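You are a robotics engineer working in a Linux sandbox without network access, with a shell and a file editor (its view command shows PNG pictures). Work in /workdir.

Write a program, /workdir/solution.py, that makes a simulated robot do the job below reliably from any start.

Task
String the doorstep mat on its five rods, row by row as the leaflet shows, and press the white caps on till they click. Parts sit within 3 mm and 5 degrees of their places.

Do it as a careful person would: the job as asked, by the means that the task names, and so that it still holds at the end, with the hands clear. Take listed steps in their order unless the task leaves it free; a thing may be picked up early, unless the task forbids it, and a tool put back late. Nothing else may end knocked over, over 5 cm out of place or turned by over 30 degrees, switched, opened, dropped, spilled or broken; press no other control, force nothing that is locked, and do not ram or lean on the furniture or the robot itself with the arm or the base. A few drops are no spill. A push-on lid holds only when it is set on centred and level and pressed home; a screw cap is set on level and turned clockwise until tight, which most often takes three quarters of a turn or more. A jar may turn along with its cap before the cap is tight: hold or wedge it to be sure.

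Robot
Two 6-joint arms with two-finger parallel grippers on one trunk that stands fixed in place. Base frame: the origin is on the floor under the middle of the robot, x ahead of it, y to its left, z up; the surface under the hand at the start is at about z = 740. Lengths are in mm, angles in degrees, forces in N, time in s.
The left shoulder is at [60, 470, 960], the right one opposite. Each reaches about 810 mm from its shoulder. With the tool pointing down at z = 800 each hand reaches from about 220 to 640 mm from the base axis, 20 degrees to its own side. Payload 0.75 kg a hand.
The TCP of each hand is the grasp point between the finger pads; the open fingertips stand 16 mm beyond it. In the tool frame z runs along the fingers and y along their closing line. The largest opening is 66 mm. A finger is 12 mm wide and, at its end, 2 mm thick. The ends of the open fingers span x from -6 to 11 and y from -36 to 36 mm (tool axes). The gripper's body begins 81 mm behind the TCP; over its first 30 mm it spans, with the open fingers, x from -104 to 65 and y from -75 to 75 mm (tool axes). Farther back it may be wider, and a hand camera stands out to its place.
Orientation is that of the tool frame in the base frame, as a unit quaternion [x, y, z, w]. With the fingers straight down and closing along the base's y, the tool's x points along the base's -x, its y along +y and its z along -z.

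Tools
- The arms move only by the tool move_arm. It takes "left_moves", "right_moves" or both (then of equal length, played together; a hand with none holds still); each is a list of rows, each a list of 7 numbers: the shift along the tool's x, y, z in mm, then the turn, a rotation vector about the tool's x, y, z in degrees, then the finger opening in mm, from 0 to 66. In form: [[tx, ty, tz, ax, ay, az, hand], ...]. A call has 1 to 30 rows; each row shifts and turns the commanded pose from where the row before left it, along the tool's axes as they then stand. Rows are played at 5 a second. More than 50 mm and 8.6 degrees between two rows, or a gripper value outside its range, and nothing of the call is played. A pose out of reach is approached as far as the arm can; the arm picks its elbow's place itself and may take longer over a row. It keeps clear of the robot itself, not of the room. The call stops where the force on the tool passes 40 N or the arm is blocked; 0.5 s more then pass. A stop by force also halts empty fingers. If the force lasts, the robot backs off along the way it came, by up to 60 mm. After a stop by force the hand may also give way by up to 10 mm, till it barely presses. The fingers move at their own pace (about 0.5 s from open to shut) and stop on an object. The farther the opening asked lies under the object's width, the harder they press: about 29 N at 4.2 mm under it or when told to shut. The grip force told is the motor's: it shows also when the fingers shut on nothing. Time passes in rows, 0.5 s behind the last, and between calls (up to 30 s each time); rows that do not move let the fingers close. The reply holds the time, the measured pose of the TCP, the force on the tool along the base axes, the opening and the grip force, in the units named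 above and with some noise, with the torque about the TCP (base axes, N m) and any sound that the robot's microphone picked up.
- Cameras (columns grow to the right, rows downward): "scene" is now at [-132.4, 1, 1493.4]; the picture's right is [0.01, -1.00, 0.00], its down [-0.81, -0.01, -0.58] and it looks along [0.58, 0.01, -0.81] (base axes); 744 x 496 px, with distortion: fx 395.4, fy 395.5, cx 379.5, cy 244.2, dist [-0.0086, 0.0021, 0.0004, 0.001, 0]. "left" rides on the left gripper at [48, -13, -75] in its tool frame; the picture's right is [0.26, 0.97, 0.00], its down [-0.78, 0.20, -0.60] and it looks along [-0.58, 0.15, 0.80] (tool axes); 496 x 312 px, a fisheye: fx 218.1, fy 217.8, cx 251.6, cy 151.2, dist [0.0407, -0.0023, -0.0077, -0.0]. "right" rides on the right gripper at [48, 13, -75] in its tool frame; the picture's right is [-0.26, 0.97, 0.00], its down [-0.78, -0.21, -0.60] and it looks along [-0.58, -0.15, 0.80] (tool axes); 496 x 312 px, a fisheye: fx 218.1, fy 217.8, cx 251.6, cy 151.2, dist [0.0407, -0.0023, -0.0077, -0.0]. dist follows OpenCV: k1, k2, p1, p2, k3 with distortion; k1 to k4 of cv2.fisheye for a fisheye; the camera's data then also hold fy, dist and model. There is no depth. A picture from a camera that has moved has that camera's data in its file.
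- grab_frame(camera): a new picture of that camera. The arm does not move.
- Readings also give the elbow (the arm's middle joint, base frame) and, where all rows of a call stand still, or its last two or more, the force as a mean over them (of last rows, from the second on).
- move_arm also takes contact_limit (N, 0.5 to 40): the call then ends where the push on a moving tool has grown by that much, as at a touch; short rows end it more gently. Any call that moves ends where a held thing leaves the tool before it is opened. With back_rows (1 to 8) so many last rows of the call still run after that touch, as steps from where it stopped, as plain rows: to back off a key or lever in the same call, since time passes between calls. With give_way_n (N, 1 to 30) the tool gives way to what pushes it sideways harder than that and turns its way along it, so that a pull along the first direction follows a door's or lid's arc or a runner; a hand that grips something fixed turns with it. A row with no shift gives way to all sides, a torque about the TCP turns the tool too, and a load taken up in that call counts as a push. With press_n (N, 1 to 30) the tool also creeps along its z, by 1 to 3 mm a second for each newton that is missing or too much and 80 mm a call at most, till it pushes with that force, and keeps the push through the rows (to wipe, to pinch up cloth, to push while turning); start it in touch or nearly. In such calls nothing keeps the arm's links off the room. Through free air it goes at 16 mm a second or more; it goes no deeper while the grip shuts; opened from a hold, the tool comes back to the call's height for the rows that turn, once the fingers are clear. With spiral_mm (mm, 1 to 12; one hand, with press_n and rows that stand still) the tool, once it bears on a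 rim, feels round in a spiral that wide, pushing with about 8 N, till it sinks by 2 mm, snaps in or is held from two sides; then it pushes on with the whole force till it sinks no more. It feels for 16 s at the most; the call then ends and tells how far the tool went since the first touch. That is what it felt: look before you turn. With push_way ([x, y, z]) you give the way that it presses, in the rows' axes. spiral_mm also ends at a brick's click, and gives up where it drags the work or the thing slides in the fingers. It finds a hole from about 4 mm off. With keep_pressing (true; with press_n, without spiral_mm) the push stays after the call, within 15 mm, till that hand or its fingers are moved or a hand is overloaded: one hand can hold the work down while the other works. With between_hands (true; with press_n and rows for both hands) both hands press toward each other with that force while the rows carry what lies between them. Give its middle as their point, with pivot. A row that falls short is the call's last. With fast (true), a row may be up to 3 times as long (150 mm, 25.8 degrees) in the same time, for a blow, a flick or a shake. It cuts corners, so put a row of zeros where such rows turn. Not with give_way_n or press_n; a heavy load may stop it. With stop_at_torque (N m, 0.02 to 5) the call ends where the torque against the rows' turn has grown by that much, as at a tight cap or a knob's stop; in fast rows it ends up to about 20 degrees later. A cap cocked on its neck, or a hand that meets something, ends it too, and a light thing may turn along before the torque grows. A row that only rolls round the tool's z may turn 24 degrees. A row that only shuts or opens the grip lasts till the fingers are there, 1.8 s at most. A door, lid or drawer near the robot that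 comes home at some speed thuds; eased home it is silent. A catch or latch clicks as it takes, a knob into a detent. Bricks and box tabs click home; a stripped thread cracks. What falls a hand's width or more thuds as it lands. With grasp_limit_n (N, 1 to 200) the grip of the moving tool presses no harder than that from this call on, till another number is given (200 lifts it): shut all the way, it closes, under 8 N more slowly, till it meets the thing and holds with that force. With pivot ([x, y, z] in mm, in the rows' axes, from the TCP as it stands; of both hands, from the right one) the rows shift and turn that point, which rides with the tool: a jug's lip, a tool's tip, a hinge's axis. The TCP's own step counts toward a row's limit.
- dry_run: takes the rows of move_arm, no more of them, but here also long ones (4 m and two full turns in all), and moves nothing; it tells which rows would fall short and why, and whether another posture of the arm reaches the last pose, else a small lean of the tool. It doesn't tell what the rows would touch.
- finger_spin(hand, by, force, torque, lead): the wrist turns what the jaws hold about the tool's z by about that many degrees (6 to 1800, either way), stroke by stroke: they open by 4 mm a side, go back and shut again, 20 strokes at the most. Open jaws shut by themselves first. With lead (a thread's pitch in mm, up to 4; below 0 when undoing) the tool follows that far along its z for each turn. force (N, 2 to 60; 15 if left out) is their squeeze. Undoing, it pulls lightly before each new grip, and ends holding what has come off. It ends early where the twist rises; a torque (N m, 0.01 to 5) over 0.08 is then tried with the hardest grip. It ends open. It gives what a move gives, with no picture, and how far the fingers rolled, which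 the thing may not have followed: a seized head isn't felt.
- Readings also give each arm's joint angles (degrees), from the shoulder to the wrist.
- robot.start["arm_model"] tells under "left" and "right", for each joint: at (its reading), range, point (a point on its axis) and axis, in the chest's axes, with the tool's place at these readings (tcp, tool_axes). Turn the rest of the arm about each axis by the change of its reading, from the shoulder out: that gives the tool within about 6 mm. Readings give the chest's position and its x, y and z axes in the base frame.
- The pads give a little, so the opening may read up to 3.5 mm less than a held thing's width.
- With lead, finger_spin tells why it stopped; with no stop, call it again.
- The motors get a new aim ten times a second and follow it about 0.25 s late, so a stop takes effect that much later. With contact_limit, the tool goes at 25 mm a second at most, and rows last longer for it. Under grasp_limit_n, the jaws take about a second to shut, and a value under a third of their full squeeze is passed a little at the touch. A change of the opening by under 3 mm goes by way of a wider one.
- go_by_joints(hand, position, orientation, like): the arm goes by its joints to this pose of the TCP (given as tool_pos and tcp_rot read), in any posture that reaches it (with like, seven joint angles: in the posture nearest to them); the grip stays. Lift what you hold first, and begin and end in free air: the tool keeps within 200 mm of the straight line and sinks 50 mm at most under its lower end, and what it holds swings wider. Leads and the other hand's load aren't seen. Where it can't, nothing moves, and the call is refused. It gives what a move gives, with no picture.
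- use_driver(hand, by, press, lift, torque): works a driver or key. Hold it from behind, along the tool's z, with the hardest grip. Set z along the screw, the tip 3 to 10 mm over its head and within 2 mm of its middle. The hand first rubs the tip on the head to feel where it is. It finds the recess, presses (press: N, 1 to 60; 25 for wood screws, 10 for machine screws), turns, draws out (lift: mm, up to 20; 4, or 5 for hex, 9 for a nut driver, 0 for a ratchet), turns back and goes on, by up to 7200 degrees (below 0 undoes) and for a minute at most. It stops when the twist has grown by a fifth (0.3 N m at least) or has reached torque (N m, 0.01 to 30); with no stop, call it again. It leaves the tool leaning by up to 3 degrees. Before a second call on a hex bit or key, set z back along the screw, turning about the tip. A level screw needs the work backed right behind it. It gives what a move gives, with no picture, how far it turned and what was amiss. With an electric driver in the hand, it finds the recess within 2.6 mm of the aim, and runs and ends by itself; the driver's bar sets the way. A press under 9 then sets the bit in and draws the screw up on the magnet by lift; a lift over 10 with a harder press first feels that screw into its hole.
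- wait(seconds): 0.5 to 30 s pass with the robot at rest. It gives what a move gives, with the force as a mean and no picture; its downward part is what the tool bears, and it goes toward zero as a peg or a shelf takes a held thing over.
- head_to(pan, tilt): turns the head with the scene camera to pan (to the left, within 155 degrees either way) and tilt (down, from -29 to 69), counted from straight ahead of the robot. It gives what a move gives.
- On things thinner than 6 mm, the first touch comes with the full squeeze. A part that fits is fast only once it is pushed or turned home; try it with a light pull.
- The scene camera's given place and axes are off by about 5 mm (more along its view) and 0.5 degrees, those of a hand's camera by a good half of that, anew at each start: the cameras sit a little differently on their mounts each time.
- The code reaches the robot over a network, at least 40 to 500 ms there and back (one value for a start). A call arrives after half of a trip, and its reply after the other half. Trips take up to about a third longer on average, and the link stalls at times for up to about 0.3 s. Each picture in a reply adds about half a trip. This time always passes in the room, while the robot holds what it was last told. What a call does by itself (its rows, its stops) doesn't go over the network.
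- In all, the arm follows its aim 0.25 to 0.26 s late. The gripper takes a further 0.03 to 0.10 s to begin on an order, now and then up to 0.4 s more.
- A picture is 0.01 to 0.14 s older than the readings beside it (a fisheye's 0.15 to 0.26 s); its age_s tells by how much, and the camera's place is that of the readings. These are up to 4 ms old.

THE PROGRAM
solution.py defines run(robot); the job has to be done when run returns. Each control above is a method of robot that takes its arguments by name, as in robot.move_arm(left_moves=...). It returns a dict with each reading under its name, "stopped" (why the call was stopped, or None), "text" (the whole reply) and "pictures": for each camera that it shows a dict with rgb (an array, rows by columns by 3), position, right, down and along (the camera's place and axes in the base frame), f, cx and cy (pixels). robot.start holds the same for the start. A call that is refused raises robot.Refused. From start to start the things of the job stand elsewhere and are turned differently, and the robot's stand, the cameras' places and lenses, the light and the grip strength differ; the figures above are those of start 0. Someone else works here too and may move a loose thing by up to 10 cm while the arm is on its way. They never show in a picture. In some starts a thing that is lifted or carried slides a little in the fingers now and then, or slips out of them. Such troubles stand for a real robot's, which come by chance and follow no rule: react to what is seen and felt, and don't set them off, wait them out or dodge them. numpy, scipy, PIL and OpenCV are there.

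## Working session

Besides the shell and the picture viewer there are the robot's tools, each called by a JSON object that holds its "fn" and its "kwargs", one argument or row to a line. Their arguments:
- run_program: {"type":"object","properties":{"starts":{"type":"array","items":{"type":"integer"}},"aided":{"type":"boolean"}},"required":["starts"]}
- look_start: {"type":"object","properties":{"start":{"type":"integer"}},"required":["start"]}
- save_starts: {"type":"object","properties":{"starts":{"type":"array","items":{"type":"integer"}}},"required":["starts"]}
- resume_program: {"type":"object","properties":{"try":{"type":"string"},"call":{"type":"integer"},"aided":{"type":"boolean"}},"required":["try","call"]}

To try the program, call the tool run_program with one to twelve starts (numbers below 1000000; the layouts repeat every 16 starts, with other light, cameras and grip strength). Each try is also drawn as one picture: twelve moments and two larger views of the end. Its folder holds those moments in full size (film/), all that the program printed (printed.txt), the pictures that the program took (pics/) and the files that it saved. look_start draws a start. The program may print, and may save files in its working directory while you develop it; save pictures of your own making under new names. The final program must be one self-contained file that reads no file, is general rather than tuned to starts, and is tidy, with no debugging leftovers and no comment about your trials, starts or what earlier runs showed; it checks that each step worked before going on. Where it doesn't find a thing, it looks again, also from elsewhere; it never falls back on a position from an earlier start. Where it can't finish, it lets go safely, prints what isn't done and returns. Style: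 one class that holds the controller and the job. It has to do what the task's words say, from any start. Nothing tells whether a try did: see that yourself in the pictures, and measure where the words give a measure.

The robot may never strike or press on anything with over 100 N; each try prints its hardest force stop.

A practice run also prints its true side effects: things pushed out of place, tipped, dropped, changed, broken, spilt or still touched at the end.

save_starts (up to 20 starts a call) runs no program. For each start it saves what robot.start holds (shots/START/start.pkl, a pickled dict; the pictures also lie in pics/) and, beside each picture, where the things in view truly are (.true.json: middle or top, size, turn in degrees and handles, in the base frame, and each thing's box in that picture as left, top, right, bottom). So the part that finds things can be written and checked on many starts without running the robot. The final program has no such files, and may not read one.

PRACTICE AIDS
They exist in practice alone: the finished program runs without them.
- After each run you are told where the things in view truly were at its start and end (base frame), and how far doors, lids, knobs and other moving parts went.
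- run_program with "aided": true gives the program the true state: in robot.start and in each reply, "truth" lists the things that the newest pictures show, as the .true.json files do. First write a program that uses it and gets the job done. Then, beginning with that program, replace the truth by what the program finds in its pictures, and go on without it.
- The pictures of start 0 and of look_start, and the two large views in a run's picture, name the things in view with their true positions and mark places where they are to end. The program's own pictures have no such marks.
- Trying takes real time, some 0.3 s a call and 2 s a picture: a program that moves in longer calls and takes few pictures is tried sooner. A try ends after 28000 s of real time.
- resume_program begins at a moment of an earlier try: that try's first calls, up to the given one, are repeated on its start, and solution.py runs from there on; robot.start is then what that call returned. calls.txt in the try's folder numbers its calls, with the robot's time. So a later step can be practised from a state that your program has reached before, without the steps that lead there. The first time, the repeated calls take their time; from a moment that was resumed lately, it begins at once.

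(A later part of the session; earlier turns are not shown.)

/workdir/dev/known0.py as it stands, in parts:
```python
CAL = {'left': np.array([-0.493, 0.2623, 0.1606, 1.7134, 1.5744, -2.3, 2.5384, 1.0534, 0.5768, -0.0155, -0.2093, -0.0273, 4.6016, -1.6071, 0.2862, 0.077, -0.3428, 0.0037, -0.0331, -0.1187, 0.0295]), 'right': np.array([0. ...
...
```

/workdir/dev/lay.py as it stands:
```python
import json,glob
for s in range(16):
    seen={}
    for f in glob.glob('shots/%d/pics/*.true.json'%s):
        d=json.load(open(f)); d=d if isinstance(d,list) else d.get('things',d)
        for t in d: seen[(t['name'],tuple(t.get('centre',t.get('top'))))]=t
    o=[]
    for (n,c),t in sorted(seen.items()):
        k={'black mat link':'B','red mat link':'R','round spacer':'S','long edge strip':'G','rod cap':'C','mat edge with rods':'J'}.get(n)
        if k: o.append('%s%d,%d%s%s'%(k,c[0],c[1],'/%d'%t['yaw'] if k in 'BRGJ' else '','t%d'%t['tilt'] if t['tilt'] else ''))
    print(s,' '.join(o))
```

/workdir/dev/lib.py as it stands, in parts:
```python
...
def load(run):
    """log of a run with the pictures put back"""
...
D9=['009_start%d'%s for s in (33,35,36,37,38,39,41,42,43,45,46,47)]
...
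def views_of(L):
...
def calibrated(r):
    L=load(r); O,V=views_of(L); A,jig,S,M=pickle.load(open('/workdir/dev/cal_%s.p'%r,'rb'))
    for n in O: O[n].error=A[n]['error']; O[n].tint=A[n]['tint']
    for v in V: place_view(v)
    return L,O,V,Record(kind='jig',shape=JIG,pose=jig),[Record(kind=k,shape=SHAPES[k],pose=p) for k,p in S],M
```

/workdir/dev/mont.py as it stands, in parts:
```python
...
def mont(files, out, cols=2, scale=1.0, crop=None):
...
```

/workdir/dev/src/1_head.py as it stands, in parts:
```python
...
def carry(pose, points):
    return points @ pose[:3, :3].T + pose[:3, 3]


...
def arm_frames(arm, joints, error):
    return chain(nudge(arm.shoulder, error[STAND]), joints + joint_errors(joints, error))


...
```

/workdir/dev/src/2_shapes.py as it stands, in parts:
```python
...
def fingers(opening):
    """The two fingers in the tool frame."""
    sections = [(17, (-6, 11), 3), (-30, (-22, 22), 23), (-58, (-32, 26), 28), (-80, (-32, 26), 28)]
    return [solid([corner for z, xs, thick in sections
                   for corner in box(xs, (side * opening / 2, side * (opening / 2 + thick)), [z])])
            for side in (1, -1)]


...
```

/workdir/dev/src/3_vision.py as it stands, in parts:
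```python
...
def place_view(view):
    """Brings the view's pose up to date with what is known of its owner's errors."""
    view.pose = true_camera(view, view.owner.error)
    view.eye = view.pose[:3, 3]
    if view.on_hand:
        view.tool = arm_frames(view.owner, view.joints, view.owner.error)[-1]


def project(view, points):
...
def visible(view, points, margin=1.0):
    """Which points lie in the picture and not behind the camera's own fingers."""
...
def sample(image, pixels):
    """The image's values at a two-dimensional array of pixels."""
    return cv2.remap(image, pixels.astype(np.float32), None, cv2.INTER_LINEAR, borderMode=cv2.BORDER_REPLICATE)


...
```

View /workdir/start0/pics/000_scene.png

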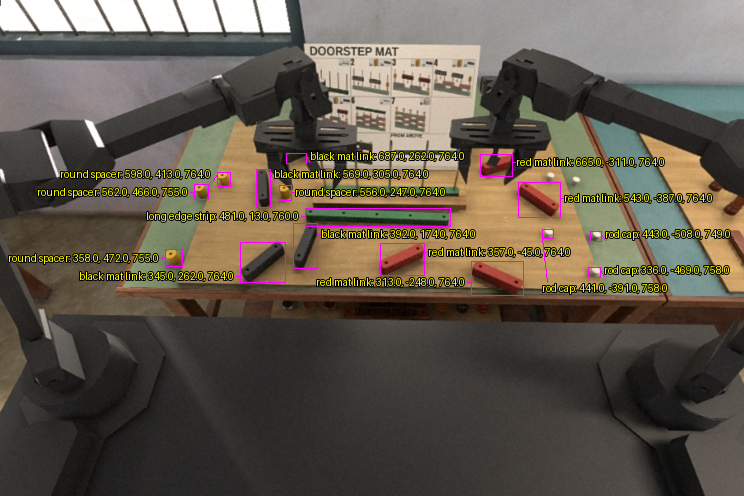

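```bash
cd /workdir; python dev/lay.py; cat runs/006_start0/solution.py | tail -70; cat runs/006_start0/calls.txt | head -50
```

```text
0 B345,262/-40 B392,174/-12 B569,305/13 B687,262/-53 G481,13/88 R313,-248/-118 R357,-45/119 R543,-387/42 R665,-311/-67 C336,-469 C441,-391 C443,-508 S358,472 S556,247 S562,466 S598,413
1 B317,414/-60 B486,463/48t9 B488,205/-89 B531,298/95 G434,110/93 R348,-236/86 R476,-197/144 R511,-496/-95t8 R614,-179/88 C334,-386 C473,-311 C527,-343 S351,178 S575,446 S680,303 S681,237
2 B427,289/-95 B494,431/-7 B563,233/-105 B678,363/77 G396,-17/-90 R300,-436/-77 R305,-161/90 R398,-292/-117 R648,-282/180 C311,-293 C392,-436 C475,-453 S326,158 S364,357 S480,484 S562,329
3 B349,488/-171 B394,257/178 B551,441/-162 B633,292/-95 G413,-69/67 R303,-366/91 R436,-302/-90 R451,-499/34t9 R669,-446/-76 C401,-256 C440,-404 C476,-407 S377,156 S421,169 S442,322 S498,145
4 B352,414/-88 B444,511/38t10 B612,348/-100 B736,323/-70 G403,75/-109 R363,-313/82 R435,-231/-99 R527,-157/93 R666,-262/13 C507,-384 C512,-512 C548,-344 S363,303 S484,315 S525,225 S548,532
5 B416,268/38 B547,195/12 B608,82/90 B657,277/-30 G396,-17/-90 R330,-41/-85 R455,-162/-83 R481,-427/140 R689,-315/123 C361,-316 C407,-447 C412,-541 S365,439 S467,112 S567,284 S648,359
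6 B322,435/-122 B334,195/115 B432,623/-7 B605,479/-78 G396,183/-90 R304,-103/84 R377,-275/-16 R442,-102/18 R567,-191/98 C285,-242t90 C372,-156 C416,-199 S440,443 S469,378 S472,258 S577,580
7 B387,572/149t9 B476,338/37 B617,119/-80 B636,343/-159 G396,83/-90 R318,-222/78 R494,-399/-110t7 R506,-202/-90 R622,-412/-9t90 C380,-281 C416,-235 C490,-293 S333,371 S391,356 S400,465 S487,489
8 B329,217/59 B389,444/-31 B396,89/-95 B645,310/74 G344,-196/101 R458,-127/-58 R506,-302/-90 R601,-500/-30t10 R630,-372/-178 C394,-452 C416,-407 C438,-463 S321,314 S348,65 S416,368 S486,174
9 B401,241/-159 B441,73/-90 B485,140/86 B630,390/104 G372,-1/87 R462,-440/156t14 R547,-286/-19 R571,-409/-97 R645,-318/75 C358,-287 C395,-341 C476,-357 S310,475 S570,479 S635,276 S642,482
10 B464,-21/-53 B488,114/-90 B517,481/-5t90 B674,371/-29 G331,32/82 R344,-360/-107 R452,-181/-116 R524,-481/151 R649,-486/52t10 C285,-341t32 C425,-347 C450,-283 S348,352 S444,91 S452,278 S469,338
11 B322,-16/62 B395,429/161 B494,312/-15 B628,445/-157 G443,62/-91 R345,-241/-119 R453,-235/74 R506,-302/-90 R671,-310/3 C285,-483t90 C363,-370 C453,-471 S323,280 S356,190 S392,272 S646,335
12 B389,465/177 B539,394/-13 B557,504/69t9 B673,354/-62 G346,82/94 R328,-206/65 R478,-80/89 R648,-421/168 R665,-320/170 C316,-302 C393,-233 C455,-353 S353,389 S367,338 S429,235 S442,126
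13 B443,327/76 B449,232/13 B626,458/-94t8 B687,280/95 G440,-38/-94 R338,-25/-79 R483,-308/3 R608,-330/2 R616,-491/115t9 C398,-367 C449,-454 C476,-407 S304,149 S344,441 S462,524 S506,443
14 B316,282/105 B372,434/120 B480,289/11 B633,230/-166 G329,-23/85 R343,-289/-90 R425,-331/88 R467,-275/87 R637,-361/149 C302,-312 C387,-466 C457,-413 S272,110 S477,445 S548,419 S599,352
15 B366,268/-90 B369,408/-64 B520,372/-111 B617,340/-93 G396,-17/-90 R345,-327/-90 R354,-151/-89 R472,-134/-96 R498,-337/-42 C285,-404t34 C349,-463 C395,-355 S316,104 S414,494 S464,417 S687,260
    q=ik(h,SH[h]+B.T@(np.array(p,float)-SH[h]-x[12:15]),B.T@R)
    return q-x[:6]-np.r_[0,x[17:21]*grav(h,q)[1:5],0]
def qmeas(r,h):
    q=qread(r,h); tool=pose_of(r,h)
    p,R=fk(h,q); J=jac(h,q)*np.pi/180; W=np.r_[[1/0.1]*3,[1/0.001]*3]
    e=np.r_[tool[0]-p,Rot.from_matrix(tool[1]@R.T).as_rotvec()]
    return q+np.linalg.lstsq(np.vstack([J*W[:,None],np.eye(6)/0.04]),np.r_[e*W,np.zeros(6)],rcond=None)[0]

class Y(X):
    def true(s, h): return tfk(h, qmeas(s.last, h))
    def qc(s, h): return ik(h, *s.cmd[h], lim=605.8)
    def line(s, h, p, R, step=20, bias=0, **k):
        p0, R0 = tfk(h, s.qc(h) - bias); p = np.array(p, float); n = int(np.ceil(np.linalg.norm(p - p0) / step)) or 1
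        rv = Rot.from_matrix(R0.T @ R).as_rotvec(); rows = []
        for i in range(1, n + 1):
            rows += s.jrows(h, tik(h, p0 + (p - p0) * i / n, R0 @ Rot.from_rotvec(rv * i / n).as_matrix()) + bias)
        r = s.play(h, rows, **k); s.tell(h, p, R); return r
    def tell(s, h, p, R):
        pt, Rt = s.true(h); say('    true', np.round(pt, 1), 'e', np.round(pt - p, 1), np.round(Rot.from_matrix(Rt @ R.T).as_rotvec(degrees=True), 1), 'dq', np.round(qmeas(s.last, h) - s.qc(h), 2))
    def down(s, h, p, R, zs, **k):
        for z in zs:
            b = s.qc(h) - qmeas(s.last, h); b[1] = max(b[1], 0.5)
            r = s.line(h, np.array(p) + [0, 0, z], R, bias=b, **k)
            if r['stopped']: s.cmd[h] = s.pose(h); return r
    def grasp(s, h, g):
        s.grip[h] = g; s.play(h, [], hold=2)
def G(yaw, tilt): return Rz(yaw) @ Ry(-tilt) @ DOWN
def run(robot):
    x = Y(robot)
    try:
        h = 'left'
        x.goq('right', tik('right', [440, -10, 950], G(30, 40)))
        for c, yaw, yc, zc in (([392, 174, 766], -12, 103, 0), ([345, 262, 766], -40, 103, 30)):
            R = G(yaw, 35); c = np.array(c, float)
            x.goq(h, tik(h, c + [0, 0, 200], R), g=50)
            x.line(h, c + [0, 0, 60], R); x.pic(h)
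            x.down(h, c, R, [35, 20, 0], step=8); x.pic(h)
            x.grasp(h, 0); x.pic(h)
            p, Rt = x.true(h); off = Rt.T @ (c - [0, 0, 2] - p); Ro = Rt.T @ Rz(yaw)
            say('in hand', off, Rot.from_matrix(Ro).as_euler('yxz', degrees=True))
            off[1] = 0
            x.line(h, c + [0, 0, 240], R); x.pic(h)
            R = G(-90, 35); t = np.array([556, yc, 934 + 15]) - R @ off
            x.goq(h, tik(h, t + [0, 0, 40], R))
            x.down(h, t, R, [25, 15, 8, 4], step=5); x.pic(h); x.pic('right')
            for z in (-4, -12, -25):
                x.down(h, t, R, [z], step=4); x.pic('right')
            x.pic(h)
            if not zc:
                x.down(h, t, R, [-50, -80], step=8); x.pic('right'); x.pic(h)
            x.grasp(h, 40); x.pic('right'); x.pic(h); x.pic('scene')
            x.line(h, t + [0, 0, 40], R); x.pic('right')
            x.goq(h, tik(h, [400, 200, 1020], R))
        h = 'right'
        x.goq(h, tik(h, [400, -300, 1000], G(30, 30)))
        x.goq('left', tik('left', [420, 0, 950], G(-55, 45)), g=66)
        R = G(15, 20); c = np.array([441, -391, 767.])
        x.goq(h, tik(h, c + [0, 0, 60], R), g=40); x.pic(h)
        x.down(h, c, R, [35, 20, 8, 0], step=8); x.pic(h)
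        x.grasp(h, 0); x.pic(h)
        p, Rt = x.true(h); off = Rt.T @ (c - [0, 0, 9] - p); say('in hand', off); off[1] = 0
        x.line(h, c + [0, 0, 240], R); x.pic(h)
        R = G(35, 20); t = np.array([556, -177, 934 + 9]) - R @ off
        x.goq(h, tik(h, t + [0, 0, 40], R))
        x.down(h, t, R, [25, 15, 8, 4], step=5); x.pic(h); x.pic('left')
        for z in (-4, -8, -12, -16, -20):
            x.down(h, t, R, [z], step=2); x.pic('left')
        x.pic(h); x.grasp(h, 40); x.line(h, t + [0, 0, 40], R); x.pic('left'); x.pic(h)
    finally:
        x.save()
1 2.1 s move_arm
2 4.2 s move_arm
3 6.6 s move_arm
4 7.0 s grab_frame
5 9.0 s move_arm
6 10.2 s move_arm
7 11.7 s move_arm
8 12.0 s grab_frame
9 13.6 s move_arm
10 13.9 s grab_frame
11 17.5 s move_arm
12 17.8 s grab_frame
13 21.7 s move_arm
14 23.4 s move_arm
15 25.0 s move_arm
16 26.3 s move_arm
17 27.3 s move_arm
18 27.6 s grab_frame
19 28.1 s grab_frame
20 29.6 s move_arm
21 29.9 s grab_frame
22 31.6 s move_arm
23 31.9 s grab_frame
24 33.6 s move_arm
25 34.0 s grab_frame
26 34.5 s grab_frame
27 36.3 s move_arm
28 38.0 s move_arm
29 38.4 s grab_frame
30 39.0 s grab_frame
31 40.6 s move_arm
32 40.9 s grab_frame
33 41.3 s grab_frame
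34 41.8 s grab_frame
35 44.2 s move_arm
36 44.5 s grab_frame
37 46.9 s move_arm
38 49.4 s move_arm
39 52.1 s move_arm
40 52.4 s grab_frame
41 53.6 s move_arm
42 56.2 s move_arm
43 60.6 s move_arm
44 61.0 s grab_frame
45 62.6 s move_arm
46 62.9 s grab_frame
47 68.1 s move_arm
48 68.4 s grab_frame
49 71.0 s move_arm
50 77.8 s move_arm
```

View /workdir/runs/006_start0/film.png

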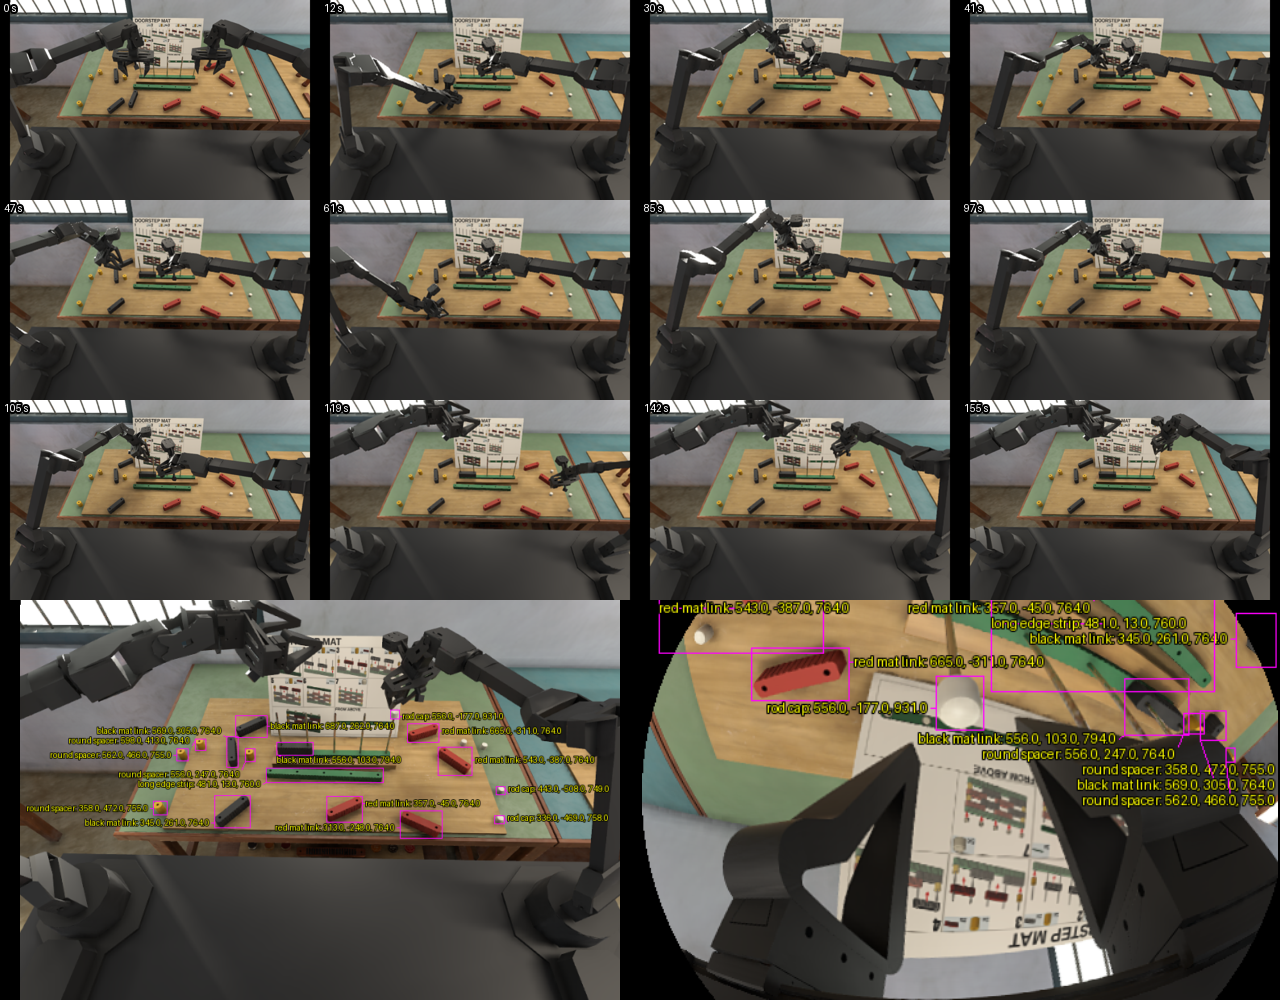

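```bash
cd /workdir/dev; export OMP_NUM_THREADS=1; cat mont.py; grep -n -i -m12 "stop\|TROUBLE\|approach\|in hand" ../runs/006_start0/log.txt | cut -c1-260
cat > t.py <<'E'
from lib import *
ims=[]
for r in D9:
    L,O,V,J,S,M=calibrated(r)
    a,b=np.meshgrid(np.linspace(212,-212,424),np.linspace(0.9,0,270))
    P=carry(J.pose,np.stack([a,-101-133*b,-30+271*b],-1))
    v=max([v for v in V if v.on_hand],key=lambda v:visible(v,P[::10,::10]).mean()-norm(v.eye-P[135,212])/1500)
    ims.append(sample(v.rgb,project(v,P))[...,::-1])
cv2.imwrite('/workdir/view/m0.png',np.vstack([np.hstack(ims[i:i+3]) for i in range(0,12,3)]))
E
python t.py
```

```text
import sys, cv2, numpy as np
def mont(files, out, cols=2, scale=1.0, crop=None):
    ims=[]
    for f in files:
        im=cv2.imread(f) if isinstance(f,str) else f
        if crop: im=im[crop[1]:crop[3],crop[0]:crop[2]]
        im=cv2.resize(im,None,fx=scale,fy=scale,interpolation=cv2.INTER_CUBIC)
        ims.append(im)
    h=max(i.shape[0] for i in ims); w=max(i.shape[1] for i in ims)
    rows=(len(ims)+cols-1)//cols
    M=np.zeros((rows*h,cols*w,3),np.uint8)
    for k,im in enumerate(ims):
        M[(k//cols)*h:(k//cols)*h+im.shape[0],(k%cols)*w:(k%cols)*w+im.shape[1]]=im
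    cv2.imwrite(out,M)
12:in hand [2.3387688  0.69420312 2.80471869] [-144.89652138   -0.1913657    -0.49888807]
39:39 left t 52.1 cmd [341.2 269.7 823.7] err [ 5.1 -5.6 33.4] [-0.8 -1.5  0.3] F [0.5, 1.0, 0.5] w 50.2 0.0 None ["left hand out of reach, approached as far as the arm can: row 7 (row 7: the arm can't take that pose from this posture; short by 7.0 mm and 0.0 
41:41 left t 53.6 cmd [320.1 359.6 751.4] err [ 25.8 -93.1 102.3] [-23.5  -7.4  -6.4] F [1.0, -0.9, -0.1] w 50.2 0.0 None ["left hand out of reach, approached as far as the arm can: row 1 (row 1: the arm can't take that pose from this posture; short by 14.0 mm
43:42 left t 56.2 cmd [132.5 382.2 705.9] err [  90.2 -111.7   89.2] [-26.9 -22.2  -3.8] F [0.9, -0.8, 2.8] w 50.2 0.0 None ["left hand out of reach, approached as far as the arm can: row 8 (row 8: the arm would meet the robot's body; short by 14.0 mm and 4.0 
48:in hand [  1.40237115  69.45605837 -10.69781379] [-144.38229114  -16.85348534    4.88247071]
82:in hand [3.88231745 0.76072783 8.72505122]
```

View /workdir/view/m0.png

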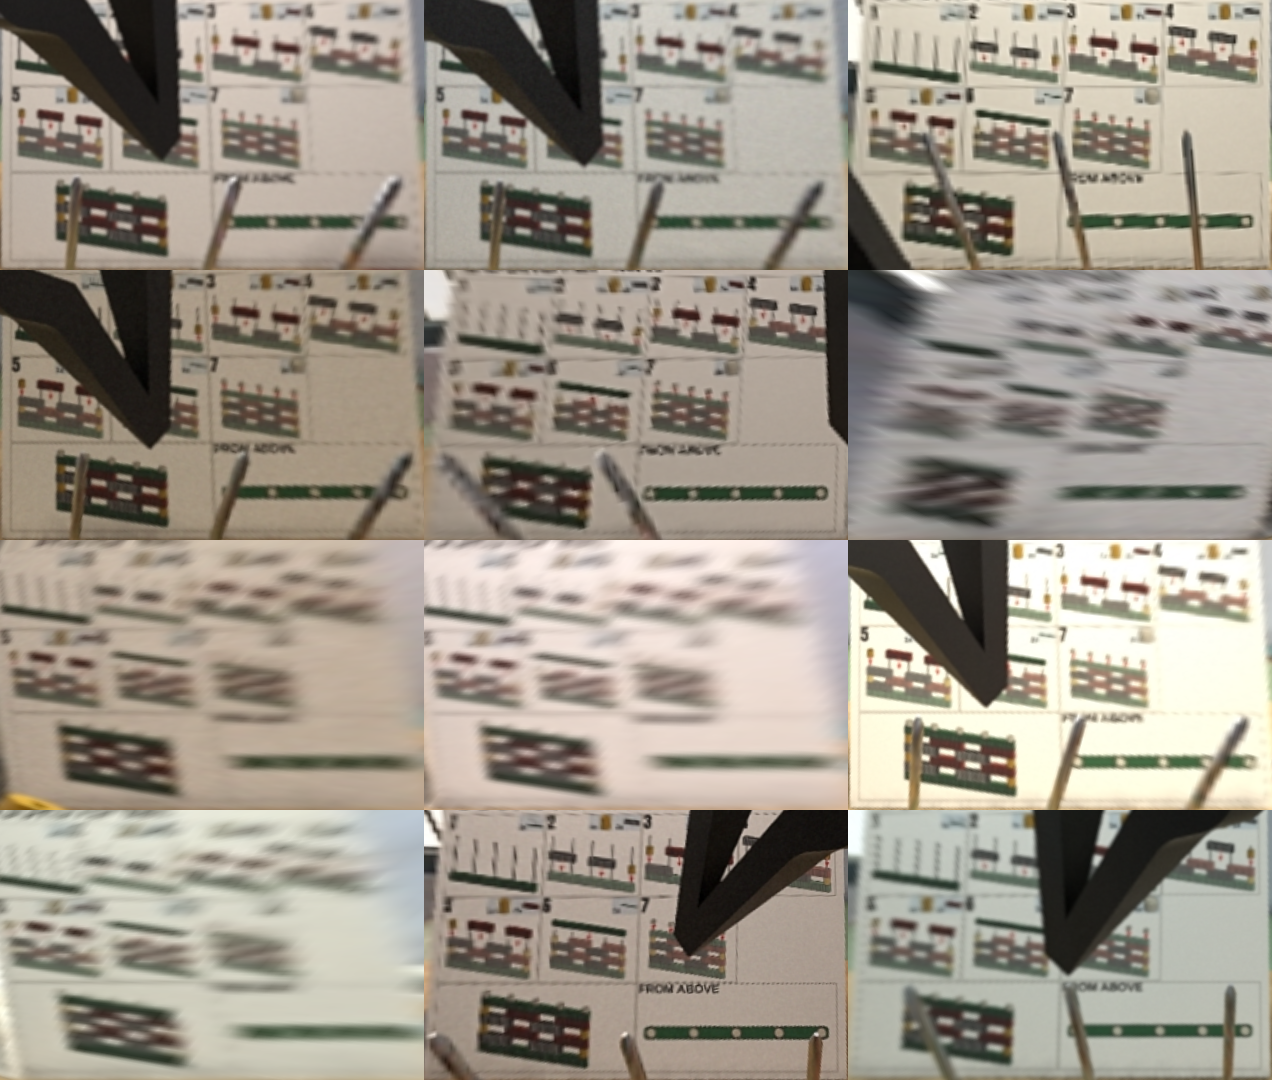

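```bash
cd /workdir/dev; export OMP_NUM_THREADS=1; cat > src/5_space.py <<'E'
# ---------------------------------------------------------------- room to move

def skin(corners, spacing=7):
    """Points all over the surface of a convex body."""
    corners = np.array(corners, float)
    blends = np.array([(a, b, 60 - a - b) for a in range(61) for b in range(61 - a)]) / 60
    blends = blends[np.argsort(blends.min(1), kind='stable')]
    points = np.vstack([corners, *np.tensordot(blends, corners[ConvexHull(corners).simplices.T], 1)])
    return points[np.unique(np.rint(points / spacing), axis=0, return_index=True)[1]]


HAND_BODIES = [
    box((-36, 26), (-62, 62), (-109, -76)) + box((-22, 12), (-76, 76), (-109, -76)),
    box((-40, 27), (-31, 31), (-215, -108)),
    box((-116, -40), (-35, 35), (-146, -90)),
    box((20, 46), (-26, 26), (-100, -80)),
    box((40, 66), (-26, 26), (-99, -72))]
FORE_BODIES=[box((-30, 30), (-48, 48), (-100, 22)), box((-30, 30), (-35, 35), (-300, -100))]
E
cat > t.py <<'E'
from lib import *
def wire(im,v,T,corners,s,col):
    c=np.array(corners,float); h=ConvexHull(c)
    for i,tri in enumerate(h.simplices):
        for j in h.neighbors[i]:
            if j>i and h.equations[i,:3]@h.equations[j,:3]<0.999:
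                a,b=c[list(set(tri)&set(h.simplices[j]))]
                cv2.polylines(im,[np.int32(((project(v,carry(T,np.linspace(a,b,8)))+.5)*s)*16)],False,col,1,cv2.LINE_AA,4)
L=load('006_start0'); O,V=views_of(L)
exec(open('known0.py').read().split('\n')[0]) if 0 else 0
print(open('known0.py').read()[:900])
print([(v.call,v.owner.name) for v in V])
E
python t.py; ls ../runs/00[3-5]*/pics | wc -l
```

```text
CAL = {'left': np.array([-0.493, 0.2623, 0.1606, 1.7134, 1.5744, -2.3, 2.5384, 1.0534, 0.5768, -0.0155, -0.2093, -0.0273, 4.6016, -1.6071, 0.2862, 0.077, -0.3428, 0.0037, -0.0331, -0.1187, 0.0295]), 'right': np.array([0.3654, 0.6968, -0.2003, -1.0746, -1.3558, 1.7309, 0.8264, -0.849, -6.9616, -0.1794, -0.1929, 0.0192, -5.5235, 0.7554, -0.5983, 0.1491, -0.6177, 0.0005, -0.0344, 0.0736, -0.0221])}
def grav(h,q):
    p,R,ax,pt=fk(h,q,True)
    ms=[(0.9,0.5*(pt[1]+pt[2]),1),(0.8,0.5*(pt[2]+pt[3]),2),(0.8,pt[3]+R[:,2]*90-R[:,0]*10,5)]
    t=np.zeros(6)
    for m,c,upto in ms:
        for j in range(upto+1): t[j]+=ax[j]@np.cross((c-pt[j])/1000,[0,0,-9.81*m])
    return t
def tfk(h,q):
    x=CAL[h]; g=grav(h,q)
    p,R=fk(h,q+x[:6]+np.r_[0,x[17:21]*g[1:5],0])
    B=Rot.from_rotvec([x[15],x[16],0],degrees=True).as_matrix()
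    return SH[h]+x[12:15]+B@(p-SH[h]),B@R
def tik(h,p,R):
    x=CAL[h]; B
[(4, 'left'), (8, 'left'), (10, 'left'), (12, 'left'), (18, 'left'), (19, 'right'), (21, 'right'), (23, 'right'), (25, 'right'), (26, 'left'), (29, 'right'), (30, 'left'), (32, 'right'), (33, 'left'), (34, 'scene'), (36, 'right'), (40, 'left'), (44, 'left'), (46, 'left'), (48, 'left'), (56, 'left'), (57, 'right'), (59, 'right'), (61, 'right'), (63, 'right'), (64, 'left'), (66, 'right'), (67, 'left'), (68, 'scene'), (70, 'right'), (75, 'right'), (80, 'right'), (82, 'right'), (84, 'right'), (90, 'right'), (91, 'left'), (93, 'left'), (95, 'left'), (97, 'left'), (99, 'left'), (101, 'left'), (102, 'right'), (105, 'left'), (106, 'right')]
641
```

```bash
cd /workdir/dev; export OMP_NUM_THREADS=1; cat > thand.py <<'E'
from lib import *
def wire(im,v,T,corners,s,col):
    c=np.array(corners,float); h=ConvexHull(c)
    for i,tri in enumerate(h.simplices):
        for j in h.neighbors[i]:
            if j>i and h.equations[i,:3]@h.equations[j,:3]<0.999:
                a,b=c[list(set(tri)&set(h.simplices[j]))]
                cv2.polylines(im,[np.int32(((project(v,carry(T,np.linspace(a,b,8)))+.5)*s)*16)],False,col,1,cv2.LINE_AA,4)
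L=load('006_start0'); O,V=views_of(L)
exec(open('known0.py').read().split('\n')[0])
for n in CAL: x=CAL[n]; O[n].error=np.r_[x[:6],np.zeros(6),x[12:17],0,x[6:12]]
ims=[]
for c in (19,36,91,105):
    v=[v for v in V if v.call==c][0]; place_view(v); a=O['left' if v.owner.name=='right' else 'right']
    r=[l[2] for l in L[:c] if 'left_tool_pos' in l[2]][-1]
    F=arm_frames(a,np.delete(r[a.name+'_joint angles'],2)*a.signs,a.error); s=3
    im=cv2.resize(np.uint8(255*(v.rgb[...,::-1]/255.)**0.6),None,fx=s,fy=s,interpolation=cv2.INTER_CUBIC)
    for b in HAND_BODIES: wire(im,v,F[-1],b,s,(255,255,0))
    for b in fingers(r[a.name+'_grip_width']): wire(im,v,F[-1],b.corners,s,(0,255,255))
    for b in FORE_BODIES: wire(im,v,F[3],b,s,(255,0,255))
    ims.append(cv2.getRectSubPix(im,(700,560),tuple(map(float,project(v,carry(F[-1],-100*Z))*s)))[::-1,::-1])
mont(ims,'/workdir/view/m0.png')
E
python thand.py
```

```text
(no output)
```

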